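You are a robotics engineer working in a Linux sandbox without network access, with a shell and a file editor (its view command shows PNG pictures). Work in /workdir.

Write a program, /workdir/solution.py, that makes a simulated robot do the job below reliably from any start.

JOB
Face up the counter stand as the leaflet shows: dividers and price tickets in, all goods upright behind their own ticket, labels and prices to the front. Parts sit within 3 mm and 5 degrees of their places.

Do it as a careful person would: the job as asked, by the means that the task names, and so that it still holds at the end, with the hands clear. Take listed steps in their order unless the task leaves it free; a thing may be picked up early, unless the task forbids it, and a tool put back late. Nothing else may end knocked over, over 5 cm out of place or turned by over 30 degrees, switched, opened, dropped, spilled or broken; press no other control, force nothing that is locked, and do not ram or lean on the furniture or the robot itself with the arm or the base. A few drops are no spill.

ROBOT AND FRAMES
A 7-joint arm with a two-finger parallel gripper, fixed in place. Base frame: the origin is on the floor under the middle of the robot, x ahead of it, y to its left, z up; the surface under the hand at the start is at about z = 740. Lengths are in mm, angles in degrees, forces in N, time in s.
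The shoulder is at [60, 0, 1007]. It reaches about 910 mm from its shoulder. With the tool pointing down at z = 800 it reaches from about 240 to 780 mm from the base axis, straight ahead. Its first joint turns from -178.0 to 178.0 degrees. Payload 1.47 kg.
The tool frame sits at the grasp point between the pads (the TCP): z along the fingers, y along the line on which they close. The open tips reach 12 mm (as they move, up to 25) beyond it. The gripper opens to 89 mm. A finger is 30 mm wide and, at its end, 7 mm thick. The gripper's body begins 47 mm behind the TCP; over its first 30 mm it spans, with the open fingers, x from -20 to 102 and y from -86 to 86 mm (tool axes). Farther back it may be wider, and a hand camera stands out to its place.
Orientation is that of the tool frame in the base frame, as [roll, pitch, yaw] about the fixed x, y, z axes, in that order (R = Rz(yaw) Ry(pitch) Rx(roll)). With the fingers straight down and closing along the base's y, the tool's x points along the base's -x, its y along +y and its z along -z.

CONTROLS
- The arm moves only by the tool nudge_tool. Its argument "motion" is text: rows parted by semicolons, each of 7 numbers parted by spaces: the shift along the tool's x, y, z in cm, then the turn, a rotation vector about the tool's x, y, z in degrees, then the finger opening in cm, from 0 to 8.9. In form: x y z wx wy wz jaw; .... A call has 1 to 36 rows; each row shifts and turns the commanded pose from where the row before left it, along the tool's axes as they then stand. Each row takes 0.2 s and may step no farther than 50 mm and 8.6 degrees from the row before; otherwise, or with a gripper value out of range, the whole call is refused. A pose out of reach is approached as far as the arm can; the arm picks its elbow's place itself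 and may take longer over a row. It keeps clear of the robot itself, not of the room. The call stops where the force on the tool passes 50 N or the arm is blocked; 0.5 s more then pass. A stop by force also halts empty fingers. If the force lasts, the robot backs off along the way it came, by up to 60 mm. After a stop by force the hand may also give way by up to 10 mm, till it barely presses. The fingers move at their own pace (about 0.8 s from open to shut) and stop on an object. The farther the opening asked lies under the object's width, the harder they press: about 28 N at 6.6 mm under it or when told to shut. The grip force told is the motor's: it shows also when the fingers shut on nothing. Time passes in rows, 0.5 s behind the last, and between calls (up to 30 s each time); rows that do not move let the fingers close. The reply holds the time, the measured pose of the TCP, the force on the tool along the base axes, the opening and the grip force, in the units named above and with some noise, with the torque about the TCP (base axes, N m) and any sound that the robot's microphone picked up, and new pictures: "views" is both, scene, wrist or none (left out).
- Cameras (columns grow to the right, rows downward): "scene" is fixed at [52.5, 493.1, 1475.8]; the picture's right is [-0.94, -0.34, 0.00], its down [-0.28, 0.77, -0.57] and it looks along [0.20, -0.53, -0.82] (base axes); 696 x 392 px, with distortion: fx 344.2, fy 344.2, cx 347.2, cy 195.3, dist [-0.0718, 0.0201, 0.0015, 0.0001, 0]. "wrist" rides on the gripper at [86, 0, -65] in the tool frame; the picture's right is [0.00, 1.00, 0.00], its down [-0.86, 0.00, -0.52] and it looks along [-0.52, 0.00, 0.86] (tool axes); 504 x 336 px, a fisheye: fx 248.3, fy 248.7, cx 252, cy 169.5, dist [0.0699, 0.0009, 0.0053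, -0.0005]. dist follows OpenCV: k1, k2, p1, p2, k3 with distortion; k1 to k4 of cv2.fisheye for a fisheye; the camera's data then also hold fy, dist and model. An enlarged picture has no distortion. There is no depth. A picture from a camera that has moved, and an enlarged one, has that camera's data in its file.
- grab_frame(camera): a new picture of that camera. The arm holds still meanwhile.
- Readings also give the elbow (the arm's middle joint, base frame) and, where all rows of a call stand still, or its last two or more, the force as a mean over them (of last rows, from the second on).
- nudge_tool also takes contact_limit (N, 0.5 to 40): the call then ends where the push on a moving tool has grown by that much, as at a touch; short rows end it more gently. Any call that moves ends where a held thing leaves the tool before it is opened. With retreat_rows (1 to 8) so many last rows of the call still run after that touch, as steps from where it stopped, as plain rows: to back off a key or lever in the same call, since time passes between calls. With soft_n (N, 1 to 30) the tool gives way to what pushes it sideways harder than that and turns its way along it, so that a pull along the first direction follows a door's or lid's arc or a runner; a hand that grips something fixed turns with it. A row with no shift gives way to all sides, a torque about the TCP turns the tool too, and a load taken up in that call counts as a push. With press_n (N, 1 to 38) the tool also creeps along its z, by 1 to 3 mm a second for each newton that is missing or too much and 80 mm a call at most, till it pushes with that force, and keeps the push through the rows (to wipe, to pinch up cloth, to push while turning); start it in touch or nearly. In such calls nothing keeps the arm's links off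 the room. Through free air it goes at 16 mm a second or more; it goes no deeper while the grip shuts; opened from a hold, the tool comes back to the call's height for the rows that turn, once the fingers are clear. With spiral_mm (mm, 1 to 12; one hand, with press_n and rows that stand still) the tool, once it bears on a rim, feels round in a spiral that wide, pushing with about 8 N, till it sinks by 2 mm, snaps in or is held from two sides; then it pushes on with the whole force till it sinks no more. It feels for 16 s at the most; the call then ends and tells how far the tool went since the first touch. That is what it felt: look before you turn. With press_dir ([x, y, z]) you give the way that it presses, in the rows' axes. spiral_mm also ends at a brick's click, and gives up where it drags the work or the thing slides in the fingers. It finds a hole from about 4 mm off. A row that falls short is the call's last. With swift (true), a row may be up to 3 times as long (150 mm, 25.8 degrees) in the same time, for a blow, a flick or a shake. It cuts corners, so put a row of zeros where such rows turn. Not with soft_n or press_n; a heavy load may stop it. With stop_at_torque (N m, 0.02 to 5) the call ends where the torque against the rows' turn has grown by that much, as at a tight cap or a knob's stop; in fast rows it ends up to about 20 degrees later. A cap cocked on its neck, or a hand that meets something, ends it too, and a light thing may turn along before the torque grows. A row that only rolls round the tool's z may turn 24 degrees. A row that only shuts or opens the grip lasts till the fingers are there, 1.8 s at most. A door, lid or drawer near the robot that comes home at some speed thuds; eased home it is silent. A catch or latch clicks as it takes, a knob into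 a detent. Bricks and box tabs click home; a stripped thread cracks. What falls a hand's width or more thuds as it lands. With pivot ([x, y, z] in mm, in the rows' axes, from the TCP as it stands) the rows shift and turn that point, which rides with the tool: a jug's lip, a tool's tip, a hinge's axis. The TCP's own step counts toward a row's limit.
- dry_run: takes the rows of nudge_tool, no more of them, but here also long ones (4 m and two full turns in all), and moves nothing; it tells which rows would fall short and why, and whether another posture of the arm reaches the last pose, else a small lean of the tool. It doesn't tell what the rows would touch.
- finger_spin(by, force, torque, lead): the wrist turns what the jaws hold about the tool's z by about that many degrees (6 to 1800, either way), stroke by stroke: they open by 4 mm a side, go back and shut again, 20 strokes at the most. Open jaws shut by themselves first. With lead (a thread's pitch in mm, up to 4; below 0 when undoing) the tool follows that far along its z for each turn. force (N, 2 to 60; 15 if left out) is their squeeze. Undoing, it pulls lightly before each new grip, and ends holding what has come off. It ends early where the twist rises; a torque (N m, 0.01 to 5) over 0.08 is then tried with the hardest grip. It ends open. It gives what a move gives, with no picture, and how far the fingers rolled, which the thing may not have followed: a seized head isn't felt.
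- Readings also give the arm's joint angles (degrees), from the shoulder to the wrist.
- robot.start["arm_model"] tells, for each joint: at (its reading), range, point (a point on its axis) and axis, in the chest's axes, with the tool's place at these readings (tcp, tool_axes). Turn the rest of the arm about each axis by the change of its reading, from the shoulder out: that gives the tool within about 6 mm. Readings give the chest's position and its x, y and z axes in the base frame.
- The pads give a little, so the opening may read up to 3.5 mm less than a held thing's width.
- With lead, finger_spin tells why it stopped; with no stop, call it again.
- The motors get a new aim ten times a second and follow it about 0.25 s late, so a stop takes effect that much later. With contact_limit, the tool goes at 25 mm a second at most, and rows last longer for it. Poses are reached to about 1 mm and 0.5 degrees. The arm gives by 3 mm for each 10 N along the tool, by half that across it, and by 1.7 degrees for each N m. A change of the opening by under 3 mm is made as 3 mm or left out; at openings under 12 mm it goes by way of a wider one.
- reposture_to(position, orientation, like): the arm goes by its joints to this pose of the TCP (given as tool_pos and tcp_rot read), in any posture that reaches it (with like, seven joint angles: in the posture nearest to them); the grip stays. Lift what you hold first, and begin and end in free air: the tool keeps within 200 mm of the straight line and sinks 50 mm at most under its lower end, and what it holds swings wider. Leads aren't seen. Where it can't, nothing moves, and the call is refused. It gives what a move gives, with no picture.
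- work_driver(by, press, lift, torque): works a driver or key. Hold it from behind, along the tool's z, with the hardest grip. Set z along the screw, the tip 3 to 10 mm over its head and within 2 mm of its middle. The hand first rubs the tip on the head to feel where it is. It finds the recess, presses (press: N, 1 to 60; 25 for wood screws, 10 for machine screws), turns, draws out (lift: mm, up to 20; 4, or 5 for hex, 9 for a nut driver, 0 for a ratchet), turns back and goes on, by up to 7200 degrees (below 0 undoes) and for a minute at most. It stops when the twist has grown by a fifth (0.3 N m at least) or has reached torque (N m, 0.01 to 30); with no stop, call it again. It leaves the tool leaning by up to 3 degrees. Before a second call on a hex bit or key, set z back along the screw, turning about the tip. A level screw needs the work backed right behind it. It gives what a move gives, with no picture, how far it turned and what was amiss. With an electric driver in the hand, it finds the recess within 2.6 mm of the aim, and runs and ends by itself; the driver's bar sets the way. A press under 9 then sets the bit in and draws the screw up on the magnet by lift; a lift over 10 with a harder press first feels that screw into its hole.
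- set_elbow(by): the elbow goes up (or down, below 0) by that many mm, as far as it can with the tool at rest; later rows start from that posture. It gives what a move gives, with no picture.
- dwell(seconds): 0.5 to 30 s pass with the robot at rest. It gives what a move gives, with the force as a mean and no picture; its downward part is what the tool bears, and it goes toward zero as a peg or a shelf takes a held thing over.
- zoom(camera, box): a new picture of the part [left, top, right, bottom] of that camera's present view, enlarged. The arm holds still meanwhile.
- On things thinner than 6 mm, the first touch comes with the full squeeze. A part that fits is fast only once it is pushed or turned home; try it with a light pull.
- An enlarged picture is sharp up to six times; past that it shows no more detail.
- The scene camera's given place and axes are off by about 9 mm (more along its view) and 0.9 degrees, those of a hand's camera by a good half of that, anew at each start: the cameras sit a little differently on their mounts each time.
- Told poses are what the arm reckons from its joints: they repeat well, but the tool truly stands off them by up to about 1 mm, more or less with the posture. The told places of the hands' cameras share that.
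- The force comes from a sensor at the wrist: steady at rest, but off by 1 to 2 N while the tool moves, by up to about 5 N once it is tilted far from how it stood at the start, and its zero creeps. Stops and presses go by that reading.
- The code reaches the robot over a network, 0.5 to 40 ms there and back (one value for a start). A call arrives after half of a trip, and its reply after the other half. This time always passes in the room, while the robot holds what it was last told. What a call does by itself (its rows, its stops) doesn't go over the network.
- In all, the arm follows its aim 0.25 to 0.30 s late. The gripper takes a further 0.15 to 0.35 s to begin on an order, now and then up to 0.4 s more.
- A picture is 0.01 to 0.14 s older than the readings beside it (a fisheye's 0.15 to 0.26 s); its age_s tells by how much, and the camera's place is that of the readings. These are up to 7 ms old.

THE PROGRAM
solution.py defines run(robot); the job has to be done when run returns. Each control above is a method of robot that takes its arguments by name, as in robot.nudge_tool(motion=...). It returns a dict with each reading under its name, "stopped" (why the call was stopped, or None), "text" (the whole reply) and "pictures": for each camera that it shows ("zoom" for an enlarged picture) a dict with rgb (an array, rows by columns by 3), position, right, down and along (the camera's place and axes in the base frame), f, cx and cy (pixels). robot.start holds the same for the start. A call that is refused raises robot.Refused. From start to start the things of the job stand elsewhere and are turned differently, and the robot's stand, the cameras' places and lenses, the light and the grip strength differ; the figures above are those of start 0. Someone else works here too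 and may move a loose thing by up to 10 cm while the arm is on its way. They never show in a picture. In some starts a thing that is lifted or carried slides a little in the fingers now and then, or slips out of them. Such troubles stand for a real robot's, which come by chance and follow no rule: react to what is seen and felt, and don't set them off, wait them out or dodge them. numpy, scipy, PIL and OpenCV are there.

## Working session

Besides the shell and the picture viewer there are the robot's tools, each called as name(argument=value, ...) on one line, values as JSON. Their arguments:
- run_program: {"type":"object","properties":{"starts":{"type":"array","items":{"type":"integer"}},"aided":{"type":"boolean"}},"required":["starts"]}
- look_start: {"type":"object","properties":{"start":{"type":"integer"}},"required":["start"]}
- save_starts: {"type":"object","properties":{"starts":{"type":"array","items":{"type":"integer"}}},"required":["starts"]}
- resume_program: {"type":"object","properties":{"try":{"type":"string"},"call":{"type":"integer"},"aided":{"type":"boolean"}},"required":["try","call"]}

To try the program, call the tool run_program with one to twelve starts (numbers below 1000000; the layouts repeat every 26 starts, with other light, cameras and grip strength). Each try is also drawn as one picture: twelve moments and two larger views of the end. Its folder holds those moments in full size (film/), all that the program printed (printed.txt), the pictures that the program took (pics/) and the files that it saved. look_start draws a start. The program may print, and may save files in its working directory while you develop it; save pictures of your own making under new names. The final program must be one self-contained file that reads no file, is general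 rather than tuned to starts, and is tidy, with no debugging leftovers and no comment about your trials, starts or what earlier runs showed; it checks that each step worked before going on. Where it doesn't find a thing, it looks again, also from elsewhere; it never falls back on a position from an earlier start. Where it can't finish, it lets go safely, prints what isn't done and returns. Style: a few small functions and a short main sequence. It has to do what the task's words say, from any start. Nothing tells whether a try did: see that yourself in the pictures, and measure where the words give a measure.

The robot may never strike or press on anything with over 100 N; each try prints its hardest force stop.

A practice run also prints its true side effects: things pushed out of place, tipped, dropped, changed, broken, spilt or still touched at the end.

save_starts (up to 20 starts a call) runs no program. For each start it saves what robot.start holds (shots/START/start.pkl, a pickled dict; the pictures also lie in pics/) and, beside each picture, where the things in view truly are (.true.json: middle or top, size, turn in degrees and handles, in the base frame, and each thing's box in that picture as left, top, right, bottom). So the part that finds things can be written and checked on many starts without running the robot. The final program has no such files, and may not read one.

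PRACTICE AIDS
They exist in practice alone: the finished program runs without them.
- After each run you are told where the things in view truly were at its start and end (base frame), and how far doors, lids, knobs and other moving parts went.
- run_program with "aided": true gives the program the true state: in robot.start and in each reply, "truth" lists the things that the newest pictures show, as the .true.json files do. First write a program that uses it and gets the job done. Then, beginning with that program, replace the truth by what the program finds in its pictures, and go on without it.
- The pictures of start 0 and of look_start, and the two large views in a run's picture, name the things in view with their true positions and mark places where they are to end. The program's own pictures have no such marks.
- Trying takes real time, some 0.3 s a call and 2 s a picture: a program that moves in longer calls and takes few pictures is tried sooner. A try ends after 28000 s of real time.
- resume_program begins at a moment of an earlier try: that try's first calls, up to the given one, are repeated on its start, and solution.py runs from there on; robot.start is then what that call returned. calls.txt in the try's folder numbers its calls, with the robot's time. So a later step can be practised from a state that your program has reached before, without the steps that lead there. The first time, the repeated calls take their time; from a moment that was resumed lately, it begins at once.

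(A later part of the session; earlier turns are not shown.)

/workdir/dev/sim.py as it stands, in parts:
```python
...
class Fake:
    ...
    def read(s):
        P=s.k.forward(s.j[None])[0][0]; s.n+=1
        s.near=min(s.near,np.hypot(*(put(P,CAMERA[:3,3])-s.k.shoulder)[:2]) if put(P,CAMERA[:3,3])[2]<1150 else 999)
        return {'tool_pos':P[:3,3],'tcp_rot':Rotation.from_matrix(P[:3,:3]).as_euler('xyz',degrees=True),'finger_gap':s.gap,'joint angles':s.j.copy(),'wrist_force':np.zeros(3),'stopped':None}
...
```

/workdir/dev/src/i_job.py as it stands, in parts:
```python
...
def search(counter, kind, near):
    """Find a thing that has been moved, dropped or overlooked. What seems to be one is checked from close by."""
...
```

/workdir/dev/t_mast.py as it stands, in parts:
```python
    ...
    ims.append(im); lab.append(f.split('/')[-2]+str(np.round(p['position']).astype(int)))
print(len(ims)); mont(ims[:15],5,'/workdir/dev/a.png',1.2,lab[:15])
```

run_program(starts=[306,308,303], aided=true)

```text
start 306: the program ran to its end; ended at 1258 s after 753 calls; force stops 0; side effects: none; picture: runs/060_start306/film.png
truly, at the start (base frame, mm): counter stand middle [523.0, 41.0, 802.0], turned -103.0 degrees; lane divider middle [297.0, 129.0, 787.0], turned 1.0 degrees; lane divider middle [333.0, 129.0, 787.0], turned 1.0 degrees; lane divider middle [369.0, 130.0, 787.0], turned 1.0 degrees; soy sauce price ticket middle [365.0, -62.0, 764.0], turned -89.0 degrees; small soy sauce bottle middle [370.0, 350.0, 767.0], turned 0.0 degrees; small soy sauce bottle middle [470.0, -275.0, 819.0], turned 80.0 degrees; vinegar price ticket middle [304.0, 11.0, 764.0], turned -89.0 degrees; small vinegar bottle middle [470.0, 355.0, 819.0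], turned -165.0 degrees; small vinegar bottle middle [370.0, -270.0, 767.0], turned -180.0 degrees; sugar price ticket middle [305.0, -63.0, 764.0], turned -89.0 degrees; small sugar jar middle [470.0, 271.0, 795.0], turned -30.0 degrees; small sugar jar middle [470.0, -191.0, 795.0], turned 130.0 degrees; salt price ticket middle [364.0, 12.0, 764.0], turned -89.0 degrees; small salt jar middle [470.0, 439.0, 795.0], turned 40.0 degrees; small salt jar middle [470.0, -359.0, 795.0], turned -145.0 degrees
truly, at the end (base frame, mm): counter stand middle [523.0, 41.0, 802.0], turned -103.0 degrees; lane divider middle [513.0, -26.0, 794.0], turned -104.0 degrees; lane divider middle [529.0, 39.0, 794.0], turned -103.0 degrees; lane divider middle [544.0, 105.0, 794.0], turned -104.0 degrees; soy sauce price ticket middle [475.0, 156.0, 765.0], turned -104.0 degrees; small soy sauce bottle middle [521.0, 146.0, 827.0], turned -102.0 degrees; small soy sauce bottle middle [587.0, 129.0, 872.0], turned -102.0 degrees; vinegar price ticket middle [459.0, 90.0, 765.0], turned -104.0 degrees; small vinegar bottle middle [572.0, 63.0, 872.0], turned -104.0 degrees; small vinegar bottle middle [503.0, 80.0, 827.0], turned -102.0 degrees; sugar price ticket middle [444.0, 24.0, 765.0], turned -104.0 degrees; small sugar jar middle [488.0, 14.0, 803.0], turned -100.0 degrees; small sugar jar middle [556.0, -2.0, 848.0], turned -104.0 degrees; salt price ticket middle [429.0, -41.0, 765.0], turned -104.0 degrees; small salt jar middle [472.0, -51.0, 803.0], turned -103.0 degrees; small salt jar middle [539.0, -68.0, 848.0], turned -103.0 degrees
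vinegar ticket: the vinegar ticket met something on its way in
vinegar ticket: the vinegar ticket met something on its way in
The stand is faced up.
EVAL worst 2.7 mm 3.4 deg; front soy sauce bottle 2.7/1

start 308: the program ran to its end; ended at 1500 s after 960 calls; force stops 0; side effects: none; picture: runs/060_start308/film.png
truly, at the start (base frame, mm): counter stand middle [326.0, 543.0, 802.0], turned -48.0 degrees; lane divider middle [127.0, 431.0, 787.0], turned 45.0 degrees; lane divider middle [152.0, 456.0, 787.0], turned 45.0 degrees; lane divider middle [177.0, 482.0, 787.0], turned 45.0 degrees; soy sauce price ticket middle [309.0, 342.0, 764.0], turned -45.0 degrees; small soy sauce bottle middle [14.0, 651.0, 767.0], turned 45.0 degrees; small soy sauce bottle middle [527.0, 279.0, 819.0], turned 125.0 degrees; vinegar price ticket middle [214.0, 351.0, 764.0], turned -45.0 degrees; small vinegar bottle middle [81.0, 725.0, 819.0], turned -120.0 degrees; small vinegar bottle middle [453.0, 212.0, 767.0], turned -135.0 degrees; sugar price ticket middle [267.0, 299.0, 764.0], turned -45.0 degrees; small sugar jar middle [141.0, 665.0, 795.0], turned 15.0 degrees; small sugar jar middle [467.0, 339.0, 795.0], turned 175.0 degrees; salt price ticket middle [257.0, 394.0, 764.0], turned -45.0 degrees; small salt jar middle [22.0, 784.0, 795.0], turned 85.0 degrees; small salt jar middle [586.0, 220.0, 795.0], turned -100.0 degrees
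truly, at the end (base frame, mm): counter stand middle [326.0, 543.0, 802.0], turned -48.0 degrees; lane divider middle [376.0, 496.0, 794.0], turned -48.0 degrees; lane divider middle [330.0, 547.0, 794.0], turned -48.0 degrees; lane divider middle [285.0, 598.0, 794.0], turned -48.0 degrees; soy sauce price ticket middle [203.0, 569.0, 765.0], turned -49.0 degrees; small soy sauce bottle middle [235.0, 599.0, 827.0], turned -49.0 degrees; small soy sauce bottle middle [288.0, 645.0, 872.0], turned -50.0 degrees; vinegar price ticket middle [248.0, 519.0, 765.0], turned -48.0 degrees; small vinegar bottle middle [334.0, 594.0, 872.0], turned -48.0 degrees; small vinegar bottle middle [282.0, 550.0, 827.0], turned -49.0 degrees; sugar price ticket middle [295.0, 468.0, 765.0], turned -48.0 degrees; small sugar jar middle [326.0, 498.0, 803.0], turned -49.0 degrees; small sugar jar middle [379.0, 544.0, 848.0], turned -49.0 degrees; salt price ticket middle [339.0, 418.0, 765.0], turned -49.0 degrees; small salt jar middle [373.0, 448.0, 803.0], turned -50.0 degrees; small salt jar middle [424.0, 495.0, 848.0], turned -47.0 degrees
soy sauce ticket: the soy sauce ticket slipped out
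The stand is faced up.
EVAL worst 1.7 mm 2.0 deg;

start 303: the program ran to its end; ended at 1311 s after 829 calls; force stops 0; side effects: none; picture: runs/060_start303/film.png
truly, at the start (base frame, mm): counter stand middle [408.0, 505.0, 802.0], turned -41.0 degrees; lane divider middle [197.0, 431.0, 787.0], turned 45.0 degrees; lane divider middle [223.0, 456.0, 787.0], turned 45.0 degrees; lane divider middle [248.0, 482.0, 787.0], turned 45.0 degrees; soy sauce price ticket middle [380.0, 342.0, 764.0], turned -45.0 degrees; small soy sauce bottle middle [85.0, 651.0, 767.0], turned 45.0 degrees; small soy sauce bottle middle [598.0, 279.0, 819.0], turned 125.0 degrees; vinegar price ticket middle [285.0, 351.0, 764.0], turned -45.0 degrees; small vinegar bottle middle [152.0, 725.0, 819.0], turned -120.0 degrees; small vinegar bottle middle [523.0, 212.0, 767.0], turned -135.0 degrees; sugar price ticket middle [337.0, 299.0, 764.0], turned -45.0 degrees; small sugar jar middle [202.0, 655.0, 795.0], turned 91.0 degrees; small sugar jar middle [538.0, 339.0, 795.0], turned 175.0 degrees; salt price ticket middle [327.0, 394.0, 764.0], turned -45.0 degrees; small salt jar middle [93.0, 784.0, 795.0], turned 85.0 degrees; small salt jar middle [677.0, 237.0, 795.0], turned -138.0 degrees
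truly, at the end (base frame, mm): counter stand middle [408.0, 505.0, 802.0], turned -41.0 degrees; lane divider middle [463.0, 464.0, 794.0], turned -41.0 degrees; lane divider middle [412.0, 509.0, 794.0], turned -41.0 degrees; lane divider middle [360.0, 555.0, 794.0], turned -41.0 degrees; soy sauce price ticket middle [282.0, 518.0, 765.0], turned -41.0 degrees; small soy sauce bottle middle [311.0, 550.0, 827.0], turned -42.0 degrees; small soy sauce bottle middle [359.0, 605.0, 872.0], turned -41.0 degrees; vinegar price ticket middle [334.0, 473.0, 765.0], turned -42.0 degrees; small vinegar bottle middle [409.0, 560.0, 872.0], turned -40.0 degrees; small vinegar bottle middle [363.0, 506.0, 827.0], turned -40.0 degrees; sugar price ticket middle [385.0, 428.0, 765.0], turned -41.0 degrees; small sugar jar middle [414.0, 461.0, 803.0], turned -40.0 degrees; small sugar jar middle [461.0, 513.0, 848.0], turned -42.0 degrees; salt price ticket middle [437.0, 382.0, 765.0], turned -41.0 degrees; small salt jar middle [465.0, 416.0, 803.0], turned -45.0 degrees; small salt jar middle [511.0, 469.0, 848.0], turned -41.0 degrees
vinegar ticket: a move was stopped: stopped in row 4: the held thing left the tool; the commanded pose is now the measured one
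vinegar ticket: the vinegar ticket slipped out
sugar ticket: the sugar ticket met something on its way in
The stand is faced up.
EVAL worst 1.9 mm 3.6 deg; front salt jar 0.4/4
```

```bash
cd /workdir && cp dev/solution_final_059.py solution.py && grep -n "PLAN front soy" runs/060_start306/log.txt; awk '/PLAN front soy/{f=1} f' runs/060_start306/log.txt | cut -c1-190 | head -70
```

```text
237:  1007 #609  p126  PLAN front soy sauce bottle stage lean 50 side 120 tipz 63
248:  1064 #641  p132  PLAN front soy sauce bottle direct lean 0 side -90 tipz 120
  1007 #609  p126  PLAN front soy sauce bottle stage lean 50 side 120 tipz 63
  1020 #616  p127    measure soy sauce bottle True 0.84 0.73 faced err [-1.1  0.4 -0.8] yaw -0.1 tilt 90.0/90
  1025 #618  p127    lower 0.0 off [-0.1  0.  -0.1] [-0.3  0.  -0.1] F [ 0.1 -1.1 -0.5] 
  1028 #620  p128    held 0.86 gap 45.2 slid [ 0.4 -0.   0.4  0.3 -0.1  0.2] err [-1.1  0.9 -0.8] yaw -0.3 tilt 89.9/90
  1031 #623  p129    held 0.84 gap 45.2 slid [ 0.  -0.1  0.9  0.4  0.1  0.4] err [-1.1  1.2 -1.1] yaw -0.3 tilt 90.0/90
  1045 #629  p130    held 0.61 gap 45.2 slid [-0.2  0.1  0.7  0.5  0.2  0.1] err [-0.4 -0.6 -0.2] yaw 1.0 tilt 0.3/0
  1049 #631  p130    lower 0.0 off [-0.5 -0.1 -0. ] [ 0.1  0.1 -0.2] F [ 0.6 -1.1 -3.7] 
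  1049 #632  p131    held 0.65 gap 45.2 slid [ 0.   0.3  0.8  0.5  0.2 -0. ] err [ 0.4 -0.1 -0.5] yaw 1.1 tilt 0.4/0
  1052 #634  p131    lower 2.6 off [-1.9 -0.1 -1.8] [0.2 0.  0.2] F [ 0.2 -1.  -3.4] stopped in row 6: the force on the tool changed by as much a
  1064 #641  p132    measure soy sauce bottle True 0.89  err [-1.   0.6 -0.6] yaw 2.0 tilt 0.0/0
  1064 #641  p132    measure soy sauce bottle True 0.93 faced err [-1.2  0.5 -0.6] yaw -0.9 tilt 0.0/0
  1064 #641  p132  PLAN front soy sauce bottle direct lean 0 side -90 tipz 120
  1077 #648  p133    measure soy sauce bottle True 0.82 0.88 faced err [-1.4  0.2 -0.9] yaw -0.6 tilt 0.0/0
  1082 #650  p133    lower 0.0 off [-0.3 -0.2  0.5] [ 0.   0.1 -0.3] F [-0.7 -0.4 -0.2] 
  1084 #652  p134    held 0.86 gap 29.6 slid [ 0.2  0.5 -0.5  0.  -0.1 -0.1] err [-0.6  0.3 -0.8] yaw -0.2 tilt 0.0/0
  1088 #655  p135    held 0.90 gap 29.6 slid [ 0.6  0.7 -0.8 -0.  -0.1 -0.2] err [-1.  -0.2 -1. ] yaw -0.1 tilt 0.1/0
  1104 #663  p136    held 0.79 gap 29.6 slid [ 1.2 -0.  -1.1 -0.1 -0.2 -0.9] err [-0.5 -1.7 -0.4] yaw 0.0 tilt 0.1/0
  1104 #663  p136    stand 0.81 err [ 0.3 -0.3  0. ] yaw -0.7 tilt 0.0/0
  1112 #665  p136    lower 0.0 off [-0.3 -0.2  0.3] [0.  0.3 0.3] F [-0.5 -0.4 -3.2] 
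  1112 #666  p137    held 0.91 gap 29.6 slid [ 1.6  0.1 -1.1 -0.2 -0.3  0.2] err [-0.4 -1.9 -0.4] yaw -1.1 tilt 0.2/0
  1112 #666  p137    stand 0.79 err [ 0.1 -0.7  0. ] yaw -0.5 tilt 0.0/0
  1116 #668  p137    lower 0.0 off [-0.8  0.6 -2.4] [ 0.1 -0.4 -0.5] F [-1.3 -0.1  2.6] 
  1123 #673  p138    stand 0.83 err [ 0.6 -0.1  0. ] yaw -0.7 tilt 0.0/0
  1123 #674  p139    measure soy sauce bottle True 0.77  err [ 0.3 -2.5 -0.1] yaw -1.7 tilt 0.0/0
  1123 #674  p139    measure soy sauce bottle True 0.79 faced err [ 0.2 -1.7 -0.1] yaw -0.1 tilt 0.0/0
  1123 #674  p139  SITS front soy sauce bottle True [ 0.1  0.6  0.1  0.  -0.   1.6]
  1131 #680  p140    measure vinegar bottle True 0.91  err [ 0.2 -1.5 -1.5] yaw -84.0 tilt 90.0/90
  1131 #680  p140    measure vinegar bottle True 0.82 faced err [ 0.1 -0.8 -1.4] yaw 0.1 tilt 90.0/90
  1131 #680  p140  PLAN front vinegar bottle stage lean 50 side 40 tipz 63
  1146 #687  p141    measure vinegar bottle True 0.75 0.80 faced err [ 0.1 -0.8 -1.4] yaw 0.1 tilt 90.0/90
  1150 #689  p141    lower 0.0 off [-0.1 -1.   0.3] [ 0.   0.  -0.1] F [-0.3 -0.3  1. ] 
  1153 #691  p142    held 0.76 gap 45.6 slid [-0.1  0.4 -0.1  0.   0.   0.6] err [-0.2 -0.8 -1.6] yaw -0.4 tilt 90.1/90
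  1157 #694  p143    held 0.84 gap 45.6 slid [-0.9  0.2  0.8  0.8  0.   1.1] err [-0.4 -1.2 -1.7] yaw -0.1 tilt 90.0/90
  1170 #700  p144    held 0.65 gap 45.6 slid [-0.1 -0.1  1.   0.3 -0.1 -0. ] err [-1.5 -2.  -1.3] yaw -0.9 tilt 0.7/1
  1174 #702  p144    lower 0.0 off [-0.6 -0.4 -0.6] [ 0.1  0.3 -0.2] F [ 0.6 -0.9 -4.8] 
  1174 #703  p145    held 0.68 gap 45.6 slid [-0.   0.3  0.9  0.  -0.1 -0.3] err [-1.4 -2.2 -0.4] yaw -0.5 tilt 0.4/0
  1178 #705  p145    lower 0.0 off [-2.3 -0.1 -1.5] [-0.  -0.2 -0.1] F [1.  0.1 1.5] 
  1191 #714  p146    measure vinegar bottle True 0.84  err [-2.5 -0.1  0.3] yaw -1.0 tilt 0.0/0
  1191 #714  p146    measure vinegar bottle True 0.87 faced err [-1.3 -0.6 -0. ] yaw -0.3 tilt 0.0/0
  1191 #714  p146  PLAN front vinegar bottle direct lean 0 side 45 tipz 120
  1204 #721  p147    measure vinegar bottle True 0.85 0.83 faced err [-0.3 -1.  -1. ] yaw -0.4 tilt 0.0/0
  1209 #723  p147    lower 0.0 off [ 0.5  0.3 -0.9] [ 0.1 -0.2 -0.1] F [-0.5  0.3 -0.1] 
  1211 #725  p148    held 0.82 gap 29.6 slid [-0.2  0.2  0.9  0.2  0.2 -0.1] err [ 0.1 -1.  -1. ] yaw -0.7 tilt 0.2/0
  1215 #728  p149    held 0.88 gap 29.6 slid [ 0.   0.4  0.3  0.2  0.2 -0.1] err [ 0.6 -0.8 -1. ] yaw -0.7 tilt 0.2/0
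  1226 #733  p150    held 0.83 gap 29.6 slid [ 0.   0.3  0.1 -0.  -0.  -0.2] err [ 0.2 -0.1  0.2] yaw -0.6 tilt 0.3/0
  1226 #733  p150    stand 0.71 err [-0.  -0.2  0. ] yaw -0.5 tilt 0.0/0
  1233 #735  p150    lower 0.0 off [-0.3  0.1  0. ] [-0.3  0.1  0.1] F [-0.5 -0.3 -3.3] 
  1233 #736  p151    held 0.81 gap 29.6 slid [ 0.3  0.2  0.3  0.3 -0.1  0.9] err [ 0.1 -0.4 -0.4] yaw -1.7 tilt 0.0/0
  1233 #736  p151    stand 0.63 err [0.2 0.2 0. ] yaw -0.4 tilt 0.0/0
  1237 #738  p151    lower 2.5 off [-0.3 -0.2 -2.5] [ 0.  -0.   0.1] F [-0.7  0.3 -2.2] stopped in row 7: the force on the tool changed by as much a
  1251 #747  p152    stand 0.82 err [-0. -0.  0.] yaw -0.7 tilt 0.0/0
  1251 #748  p153    measure vinegar bottle True 0.76  err [-0.8 -2.7 -0.1] yaw -1.7 tilt 0.0/0
  1251 #748  p153    measure vinegar bottle True 0.79 faced err [-0.8 -1.4 -0. ] yaw -0.1 tilt 0.0/0
  1251 #748  p153  SITS front vinegar bottle True [ 0.1 -1.   0.1  0.  -0.   1.6]
  1251 #748  p153  PUT_BACK None
  1256 #751  p154    stand 0.88 err [ 0.1 -0.   0. ] yaw -0.7 tilt 0.0/0
  1258 #753  p155    stand 0.89 err [-0.1 -0.1  0. ] yaw -0.7 tilt 0.0/0
  1258 #753  p155  SITS front salt jar True [-1.  -0.2 -0.   0.  -0.   1.1]
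  1258 #753  p155  SITS back salt jar True [-0.3 -0.7  0.   0.  -0.   1.2]
  1258 #753  p155  SITS front sugar jar True [-0.  -0.1 -0.1  0.  -0.   3.7]
  1258 #753  p155  SITS back sugar jar True [ 0.   0.2 -0.   0.  -0.   0.1]
  1258 #753  p155  SITS front vinegar bottle True [ 0.2 -0.7  0.   0.  -0.   1.2]
  1258 #753  p155  SITS back vinegar bottle True [0.4 0.  0.  0.  0.  0.3]
  1258 #753  p155  SITS back soy sauce bottle True [ 1.6 -0.6  0.   0.  -0.   1.3]
  1258 #753  p155  SITS front soy sauce bottle True [ 0.4  0.8 -0.   0.   0.   0.7]
  1258 #753  p155  SITS divider 3 True [-0.1 -0.8 -1.9  0.4  0.1 -0.7]
  1258 #753  p155  SITS divider 2 True [ 0.2  0.1 -2.7  0.4  0.4 -0.2]
  1258 #753  p155  SITS divider 1 True [ 0.8 -1.1 -1.9 -0.3 -1.   0.1]
  1258 #753  p155  SITS soy sauce ticket True [-0.7 -0.  -1.2 -1.1  0.5 -0.1]
  1258 #753  p155  SITS vinegar ticket True [-0.4  0.8 -2.  -0.2  0.5 -0.8]
```

```bash
cd /workdir && awk '/PLAN front salt/{f=1} f' runs/060_start303/log.txt | cut -c1-190 | head -24; echo; awk '/PLAN front salt/{f=1} f' runs/060_start308/log.txt | cut -c1-190 | head -24
```

```text
   918 #592  p125  PLAN front salt jar stage lean 22 side 0 tipz 72
   933 #599  p126    measure salt jar True 0.78 0.78 faced err [-0.3  1.1 -1. ] yaw 0.2 tilt 0.0/0
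   938 #601  p126    lower 0.0 off [-0.4 -0.5 -0.4] [ 0.  0. -0.] F [ 0.  -0.4  0.2] 
   941 #603  p127    held 0.82 gap 50.7 slid [ 0.2 -0.6  0.5 -0.4 -0.1 -0. ] err [-0.3  0.8 -1. ] yaw 0.1 tilt 0.2/0
   944 #606  p128    held 0.80 gap 50.7 slid [ 0.2 -0.4 -0.1 -0.1 -0.1 -0.9] err [-0.4  1.3 -0.5] yaw 1.0 tilt 0.5/0
   956 #612  p129    held 0.76 gap 50.7 slid [ 0.2 -0.1  1.1 -0.2  0.3  0.5] err [ 0.1 -0.1 -0.9] yaw -0.3 tilt 0.7/0
   960 #614  p129    lower 0.0 off [ 0.1  0.3 -0.4] [ 0.1  0.2 -0.2] F [-0.1 -0.6 -0.9] 
   960 #615  p130    held 0.72 gap 50.7 slid [ 0.6  0.2  1.5 -0.4  0.2  0.5] err [ 0.3 -0.8 -1.9] yaw -0.9 tilt 0.1/0
   964 #617  p130    lower 0.0 off [ 0.2 -0.8 -2. ] [-0.   0.2 -0.1] F [-1.  -0.9  2.8] 
   976 #626  p131    measure salt jar True 0.74  err [-0.  -0.2 -1. ] yaw -1.0 tilt 0.0/0
   976 #626  p131    measure salt jar True 0.82 faced err [-0.1 -0.1 -1. ] yaw -0.3 tilt 0.0/0
   976 #626  p131  PLAN front salt jar direct lean 11 side 135 tipz 72
   987 #632  p132    measure salt jar True 0.78 0.78 faced err [-0.1 -0.2 -1.1] yaw -0.3 tilt 0.0/0
   991 #634  p132    lower 0.0 off [-0.1 -0.   0.6] [ 0.  -0.1 -0.2] F [-0.3 -0.5  0.4] 
   994 #636  p133    held 0.76 gap 50.0 slid [-0.2 -0.2 -0.7 -0.5 -0.1 -0.5] err [ 0.4 -0.4 -1. ] yaw 0.3 tilt 0.6/0
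   997 #639  p134    held 0.78 gap 50.0 slid [-0.  -0.3 -0.8 -0.5 -0.2 -0.2] err [ 0.4 -0.6 -0.3] yaw 0.0 tilt 0.7/0
  1006 #644  p135    held 0.87 gap 50.0 slid [ 0.2 -0.6 -0.6 -0.6 -0.3 -0.8] err [-0.  -1.1 -0.7] yaw 1.2 tilt 0.2/1
  1006 #644  p135    stand 0.76 err [ 0.1 -0.2 -0.4] yaw -0.3 tilt 0.0/0
  1013 #646  p135    lower 0.0 off [ 0.2 -0.   0.1] [-0.2  0.3 -0.1] F [ 0.  -0.7 -1.1] 
  1013 #647  p136    held 0.66 gap 50.0 slid [ 0.1 -0.9 -0.9 -0.4 -0.1 -2.6] err [ 0.  -1.  -1.1] yaw 2.5 tilt 0.6/1
  1013 #647  p136    stand 0.75 err [ 0.2  0.1 -0.4] yaw -0.7 tilt 0.0/0
  1017 #649  p136    lower 0.0 off [ 1.1 -0.2 -2.6] [-0.  -0.3  0.2] F [-0.7 -1.   3.1] 
  1032 #659  p137    stand 0.83 err [-0.  -0.4 -0.4] yaw -0.3 tilt 0.0/0
  1032 #660  p138    measure salt jar True 0.81  err [ 0.7 -1.1 -0.4] yaw 3.7 tilt 0.0/0

  1058 #684  p142  PLAN front salt jar stage lean 22 side 15 tipz 72
  1071 #691  p143    measure salt jar True 0.73 0.79 faced err [-0.5 -0.1 -1.3] yaw 0.7 tilt 0.0/0
  1077 #693  p143    lower 0.0 off [ 0.1 -0.3 -0.3] [-0.1  0.   0. ] F [ 0.3 -0.4 -0.1] 
  1079 #695  p144    held 0.66 gap 50.7 slid [ 0.  -0.1  0.3 -0.3 -0.   1. ] err [-0.5 -0.2 -1.2] yaw -0.3 tilt 0.3/0
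  1082 #698  p145    held 0.72 gap 50.7 slid [ 0.2  0.2 -0.   0.2 -0.2 -0.2] err [-1.1  0.4 -0.6] yaw 1.0 tilt 0.3/0
  1084 #700  p146    held 0.67 gap 50.7 slid [ 0.3  0.3  0.3  0.2 -0.3 -0.5] err [-0.3 -0.4 -1.2] yaw 1.2 tilt 0.2/0
  1087 #702  p146    lower 0.0 off [-0.1  0.4  0.1] [-0.1 -0.2 -0.3] F [ 0.2 -0.3 -1.8] 
  1087 #703  p147    held 0.65 gap 50.7 slid [ 0.4 -0.1  0.4  0.2 -0.3 -0.3] err [-0.6  0.4 -1.7] yaw 1.0 tilt 0.2/0
  1091 #705  p147    lower 0.0 off [ 1.2 -0.2 -2.2] [ 0.3 -0.1  0.1] F [ 0.3 -0.6  2.3] 
  1098 #710  p148    measure salt jar True 1.00  err [-0.2 -0.5 -1.6] yaw 1.0 tilt 0.0/0
  1107 #716  p149    measure salt jar True 0.85 0.90  err [-0.1 -0.4 -1.5] yaw 1.0 tilt 0.0/0
  1107 #716  p149    measure salt jar True 0.83 0.86 faced err [-0.2 -0.4 -1.5] yaw -0.2 tilt 0.0/0
  1107 #716  p149  PLAN front salt jar direct lean 22 side -135 tipz 86
  1123 #725  p150    measure salt jar True 0.85 0.85 faced err [-0.2 -0.4 -1.6] yaw -0.1 tilt 0.0/0
  1128 #727  p150    lower 0.0 off [-0.4 -0.2 -0.2] [ 0.3  0.3 -0.1] F [ 0.5 -0.4  0. ] 
  1130 #729  p151    held 0.84 gap 50.4 slid [ 0.7 -0.6  0.1 -0.6 -0.3  0. ] err [ 0.1 -0.9 -1.3] yaw 0.1 tilt 0.3/0
  1134 #732  p152    held 0.81 gap 50.4 slid [ 0.7 -0.9 -0.5 -0.3 -0.6  0.4] err [ 0.  -0.9 -0.8] yaw -0.4 tilt 0.3/0
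  1149 #740  p153    held 0.79 gap 50.4 slid [ 0.5 -0.7 -0.7 -0.3 -0.7 -0.4] err [ 0.1 -1.6 -0.1] yaw 0.7 tilt 0.2/0
  1149 #740  p153    stand 0.70 err [ 0.7 -1.2  0. ] yaw 0.1 tilt 0.1/0
  1157 #742  p153    lower 0.0 off [ 0.3  0.3 -0.2] [ 0.1 -0.  -0.2] F [ 0.4 -0.4 -1.4] 
  1157 #743  p154    held 0.83 gap 50.4 slid [ 0.3 -0.9 -0.4 -0.5 -0.6 -0.8] err [-0.3 -0.7 -0.2] yaw 0.7 tilt 0.2/0
  1157 #743  p154    stand 0.76 err [ 1.  -0.6  0. ] yaw -0.2 tilt 0.1/0
  1160 #745  p154    lower 0.0 off [-0.5  0.6 -2. ] [-0.2 -0.2 -0. ] F [ 0.3 -0.4  2.4] 
  1171 #753  p155    stand 0.82 err [ 1. -1.  0.] yaw 0.2 tilt 0.1/0
```

```bash
cd /workdir && ls runs/059_start308/pics/*zoom.png | sed 's/.*\///; s/_zoom.png//' | tr '\n' ' '; echo; sed -n '640,770p' runs/059_start308/calls.txt | awk '{printf "%s:%s ", $1, substr($4,1,3)}'; cat runs/059_start308/pics/801_zoom.json | head -c 600; cat dev/dl.py | head -40
```

```text
020 025 028 036 039 046 053 058 062 071 076 079 089 093 108 109 115 122 126 130 139 143 158 159 164 170 174 177 183 186 198 199 206 212 221 225 229 234 238 251 252 258 263 272 276 279 285 288 301 302 308 313 322 326 329 335 338 351 352 358 364 373 377 380 385 388 394 397 410 411 416 422 426 430 436 439 450 451 456 462 466 469 475 478 488 489 493 500 504 507 513 516 527 528 533 537 540 542 545 556 557 562 568 577 581 584 590 593 603 604 609 615 622 626 629 635 638 650 651 657 663 671 675 678 680 683 688 694 700 703 708 713 719 726 730 733 740 743 753 760 764 767 774 777 788 789 795 801 805 808 815 818 828 834 840 844 847 854 857 868 869 875 882 886 889 897 900 910 917 921 924 930 933 944 945 953 959 
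640:nud 641:zoo 642:nud 643:nud 644:nud 645:nud 646:nud 647:zoo 648:nud 649:nud 650:zoo 651:nud 652:nud 653:nud 654:zoo 655:nud 656:nud 657:nud 658:nud 659:zoo 660:rep 661:rep 662:rep 663:rep 664:nud 665:zoo 666:nud 667:rep 668:rep 669:rep 670:rep 671:nud 672:zoo 673:nud 674:nud 675:nud 676:zoo 677:nud 678:nud 679:zoo 680:nud 681:rep 682:rep 683:rep 684:nud 685:zoo 686:nud 687:nud 688:zoo 689:nud 690:nud 691:nud 692:nud 693:rep 694:rep 695:rep 696:rep 697:nud 698:zoo 699:nud 700:rep 701:rep 702:rep 703:rep 704:nud 705:zoo 706:nud 707:nud 708:nud 709:zoo 710:nud 711:nud 712:zoo 713:nud 714:rep 715:rep 716:rep 717:nud 718:zoo 719:nud 720:nud 721:zoo 722:nud 723:nud 724:nud 725:nud 726:nud 727:rep 728:rep 729:rep 730:rep 731:nud 732:zoo 733:zoo 734:rep 735:rep 736:rep 737:rep 738:nud 739:zoo 740:nud 741:rep 742:rep 743:rep 744:nud 745:zoo 746:nud 747:nud 748:nud 749:zoo 750:nud 751:nud 752:zoo 753:nud 754:rep 755:rep 756:rep 757:nud 758:zoo 759:nud 760:nud 761:zoo 762:nud 763:nud 764:nud 765:nud 766:nud 767:rep 768:rep 769:rep 770:nud {"position": [2.5, 666.6, 928.2], "right": [0.7051, 0.7084, -0.033], "down": [0.6971, -0.7008, -0.1513], "along": [-0.1303, 0.0838, -0.9879], "f": 422.6, "cx": 237.1, "cy": 171.9, "age_s": 0.182}import glob,pickle,sys,os,time,json
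for _f in sorted(glob.glob('/workdir/dev/src/*.py')):
    exec(compile(open(_f).read(),_f,'exec'))
from mont import mont,load,bgr
np.set_printoptions(precision=2,suppress=True,linewidth=170)
def draw(v,P,col=(0,0,255),im=None,k=2):
    if im is None:
        im=np.clip(v.rgb[...,::-1]*235/np.percentile(v.rgb,99),0,255).astype(np.uint8)
        im=cv2.resize(im,None,fx=k,fy=k,interpolation=cv2.INTER_CUBIC)
    if len(P):
        uv=v.pixels(P) if P.shape[1]==3 else P
        for u in uv:
            if np.abs(u).max()<5000: cv2.circle(im,tuple(int(round(((c+.5)*k-.5)*16)) for c in u),18,col,-1,cv2.LINE_AA,4)
    return im
_vi=View.__init__
def _init(self,p,m,g): _vi(self,p,m,g); self.rgb=p['rgb'].astype(np.float32)
View.__init__=_init
```

```bash
cd /workdir && python3 - <<'EOF'
import cv2, numpy as np
ids=[638,650,657,663,671,675,678,680,683,688,694,700,703,708,713,719,726,730,733,740]
ims=[]
for i in ids:
    im=cv2.imread(f'runs/059_start308/pics/{i:03d}_zoom.png')
    s=min(400/im.shape[1],300/im.shape[0]); im=cv2.resize(im,None,fx=s,fy=s)
    c=np.zeros((300,400,3),np.uint8); c[:im.shape[0],:im.shape[1]]=np.clip(im*1.5,0,255)
    cv2.putText(c,str(i),(5,20),0,0.7,(0,255,255),2); ims.append(c)
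cv2.imwrite('dev/a.png',np.vstack([np.hstack(ims[r*4:r*4+4]) for r in range(5)]))
EOF
```

```text
(no output)
```

View /workdir/dev/a.png

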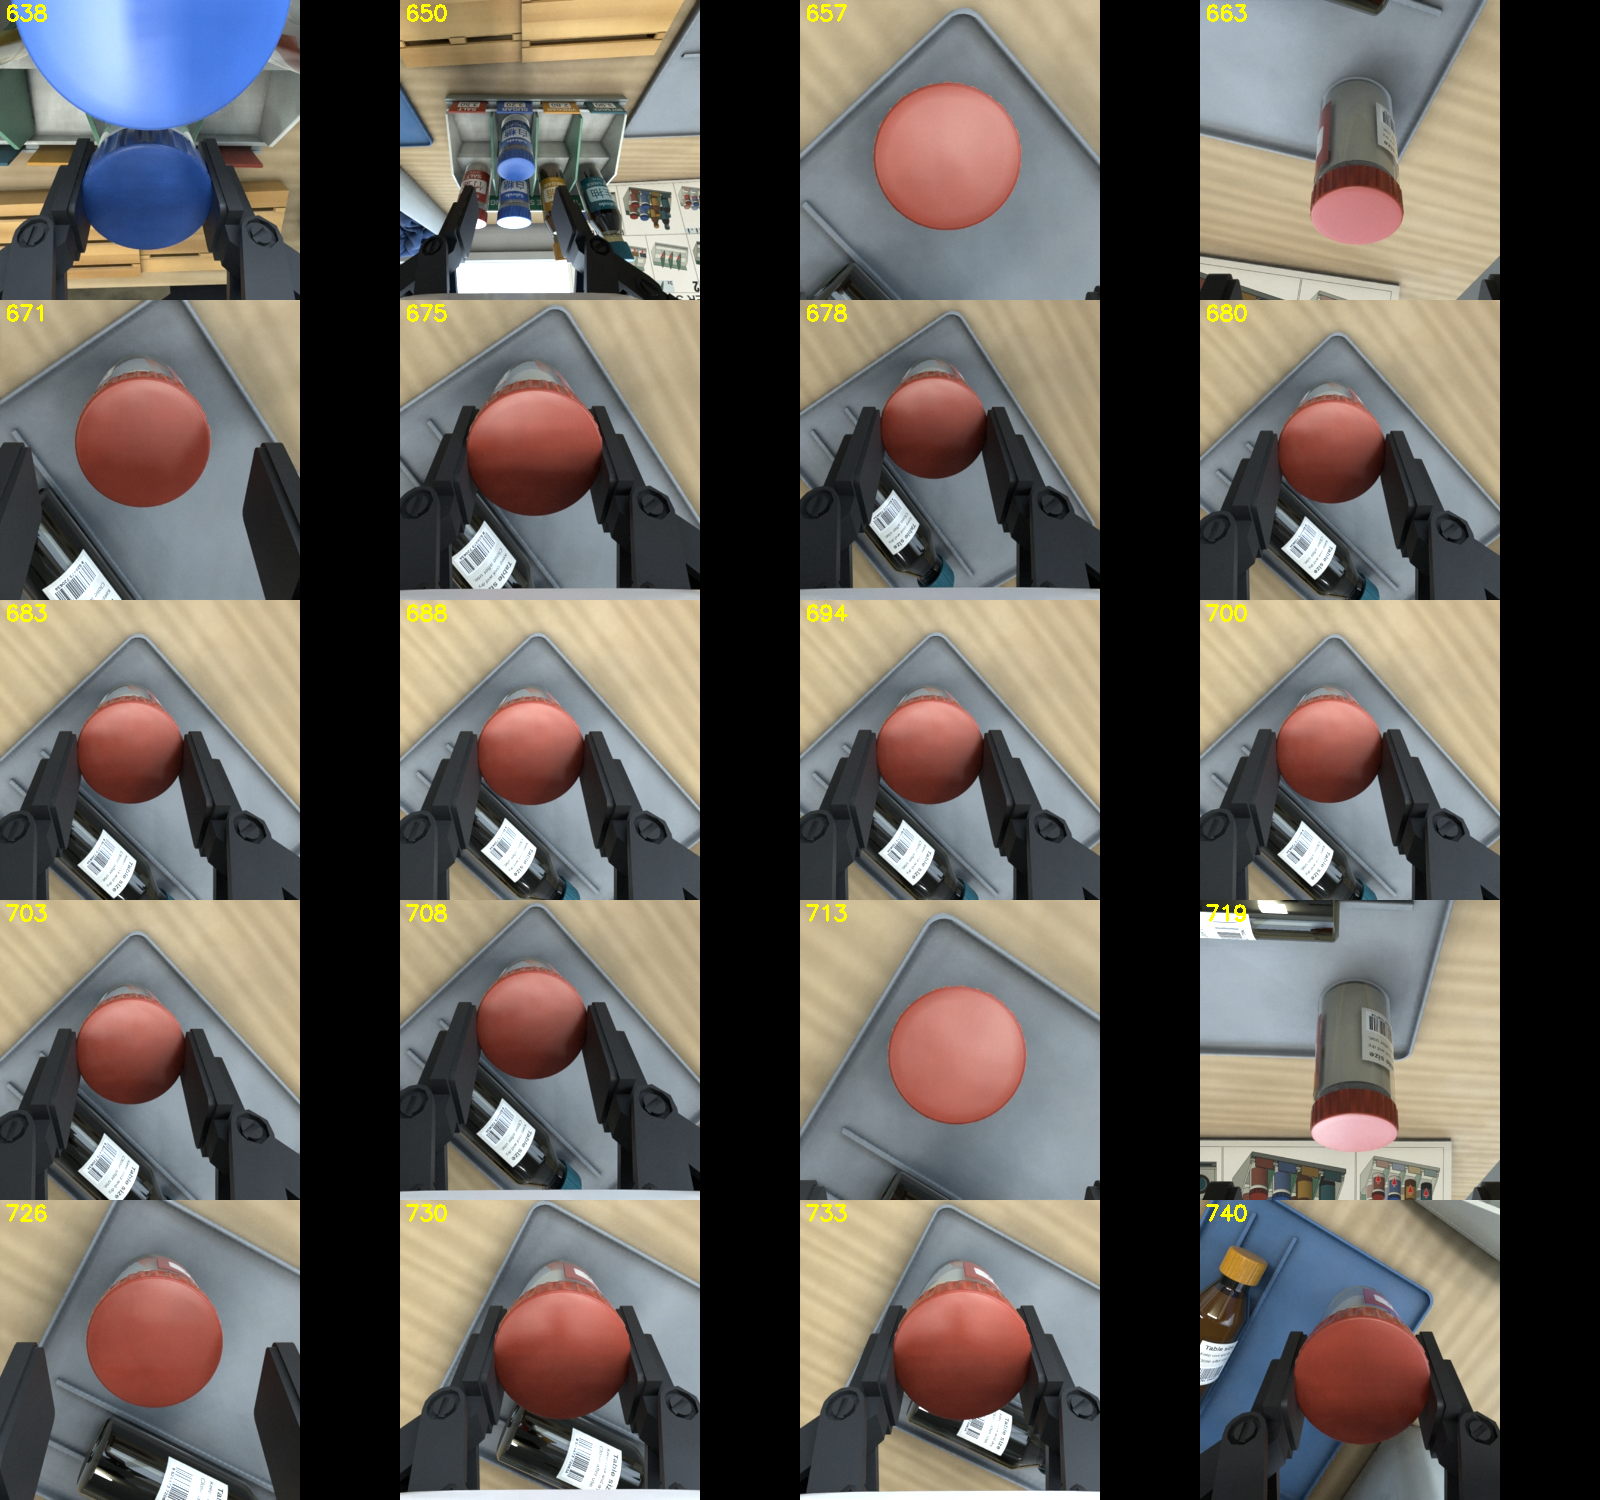

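```bash
cd /workdir && cat > dev/ends2.py <<'EOF'
import re, sys, numpy as np, collections
LANE = dict(soy=-102, vinegar=-34, sugar=34, salt=102)
acc=collections.defaultdict(list)
for line in open(sys.argv[1]):
    start, rest = line.split(':', 1)
    things = [(n.strip(), np.array([float(v) for v in p.split(',')]), float(t)) for n, p, t in re.findall(r'([a-z ]+) middle \[([^\]]+)\], turned (-?[\d.]+)', rest)]
    _, o, yaw = things[0]
    def errs(yaw):
        c, s = np.cos(np.radians(yaw)), np.sin(np.radians(yaw))
        out = []
        for n, p, t in things[1:]:
            d = p - o
            x, y = c * d[0] + s * d[1], -s * d[0] + c * d[1]
            if 'divider' in n:
                goal = (min((-68, 0, 68), key=lambda v: abs(v - x)), 6, 794)
            else:
                lx = next(v for k, v in LANE.items() if k in n)
                if 'ticket' in n: goal = (lx, -73.9, 765)
                elif y > 6: goal = (lx, 41, 872 if 'bottle' in n else 848)
                else: goal = (lx, -29, 827 if 'bottle' in n else 803)
            e = np.array([x, y, p[2]]) - goal
            out.append((n + (' back' if y > 20 else '')+(str(goal[0]) if 'div' in n else ''), e, (t - yaw + 180) % 360 - 180, goal))
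        return out
    best = min(np.arange(yaw - .5, yaw + .501, .05), key=lambda y: sum((e[1][:2] ** 2).sum() for e in errs(y) if 'ticket' in e[0] or 'divider' in e[0]))
    for n,e,a,g in errs(best): acc[n].append([*e[:2],a])
np.set_printoptions(precision=2,suppress=True)
for n,v in sorted(acc.items()): print(f'{n:32s}',np.mean(v,0),np.std(v,0))
EOF
python3 dev/ends2.py dev/ends059.txt
python3 - <<'EOF'
import re,glob,collections,numpy as np
np.set_printoptions(precision=2,suppress=True)
acc=collections.defaultdict(list)
for f in glob.glob('/workdir/runs/05[1-8]_*/log.txt')+glob.glob('/workdir/runs/060_*/log.txt'):
    L=open(f).read().split('\n')
    for i,l in enumerate(L):
        m=re.search(r'SITS (front|back) (.*) (True|False)',l)
        if m and 'measure' in L[i-1] and 'faced' in L[i-1]:
            e=re.search(r'err \[(.*)\] yaw (\S+)',L[i-1])
            s=next((re.search(r'err \[(.*)\] yaw (\S+)',x) for x in L[i-1:i-6:-1] if ' stand ' in x),None)
            if e and s:
                ev=np.array(e[1].split(),float); sv=np.array(s[1].split(),float)
                acc[m[1]+' '+m[2]].append([*(ev-sv)[:2],float(e[2])-float(s[2])])
for n,v in sorted(acc.items()): print(f'{n:28s}',len(v),np.mean(v,0),np.std(v,0))
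EOF
```

```text
lane divider-68                  [ 0.06 -0.33 -0.12] [0.67 0.62 0.34]
lane divider0                    [-0.29 -0.34 -0.03] [0.47 0.61 0.38]
lane divider68                   [-0.09 -0.19 -0.03] [0.42 0.56 0.41]
salt price ticket                [-0.08  0.4  -0.28] [0.69 0.65 0.61]
small salt jar                   [-0.15  0.53 -0.28] [0.58 0.58 1.45]
small salt jar back              [-0.13  0.3   0.8 ] [0.3  0.49 0.58]
small soy sauce bottle           [-0.05  0.31 -0.87] [0.58 1.08 0.91]
small soy sauce bottle back      [ 0.14  0.51 -0.03] [0.87 0.71 1.32]
small sugar jar                  [-0.52  0.27 -0.2 ] [0.75 0.89 1.15]
small sugar jar back             [-0.07  0.08  0.05] [0.65 0.6  0.73]
small vinegar bottle             [-0.56  0.63  0.22] [0.61 0.77 1.03]
small vinegar bottle back        [-0.08  0.51  0.13] [0.75 0.77 0.91]
soy sauce price ticket           [ 0.25  0.38 -0.28] [0.62 0.64 0.54]
sugar price ticket               [-0.15  0.23 -0.28] [0.58 0.31 0.54]
vinegar price ticket             [-0.3   0.65 -0.03] [0.36 0.44 0.41]
back salt jar                25 [-0.14 -0.56  0.28] [0.62 0.56 0.53]
back soy sauce bottle        33 [-0.31 -1.41  0.65] [0.57 0.96 0.61]
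back sugar jar               30 [-0.15 -0.66  0.18] [0.5  0.43 0.49]
back vinegar bottle          27 [-0.1  -0.98  0.46] [0.61 0.47 0.66]
front salt jar               26 [-0.   -0.49  0.38] [0.47 0.56 0.5 ]
front soy sauce bottle       27 [-0.18 -1.    0.42] [0.47 0.7  0.44]
front sugar jar              27 [-0.27 -0.47  0.26] [0.46 0.59 0.63]
front vinegar bottle         27 [-0.12 -0.88  0.4 ] [0.46 0.4  0.52]
```

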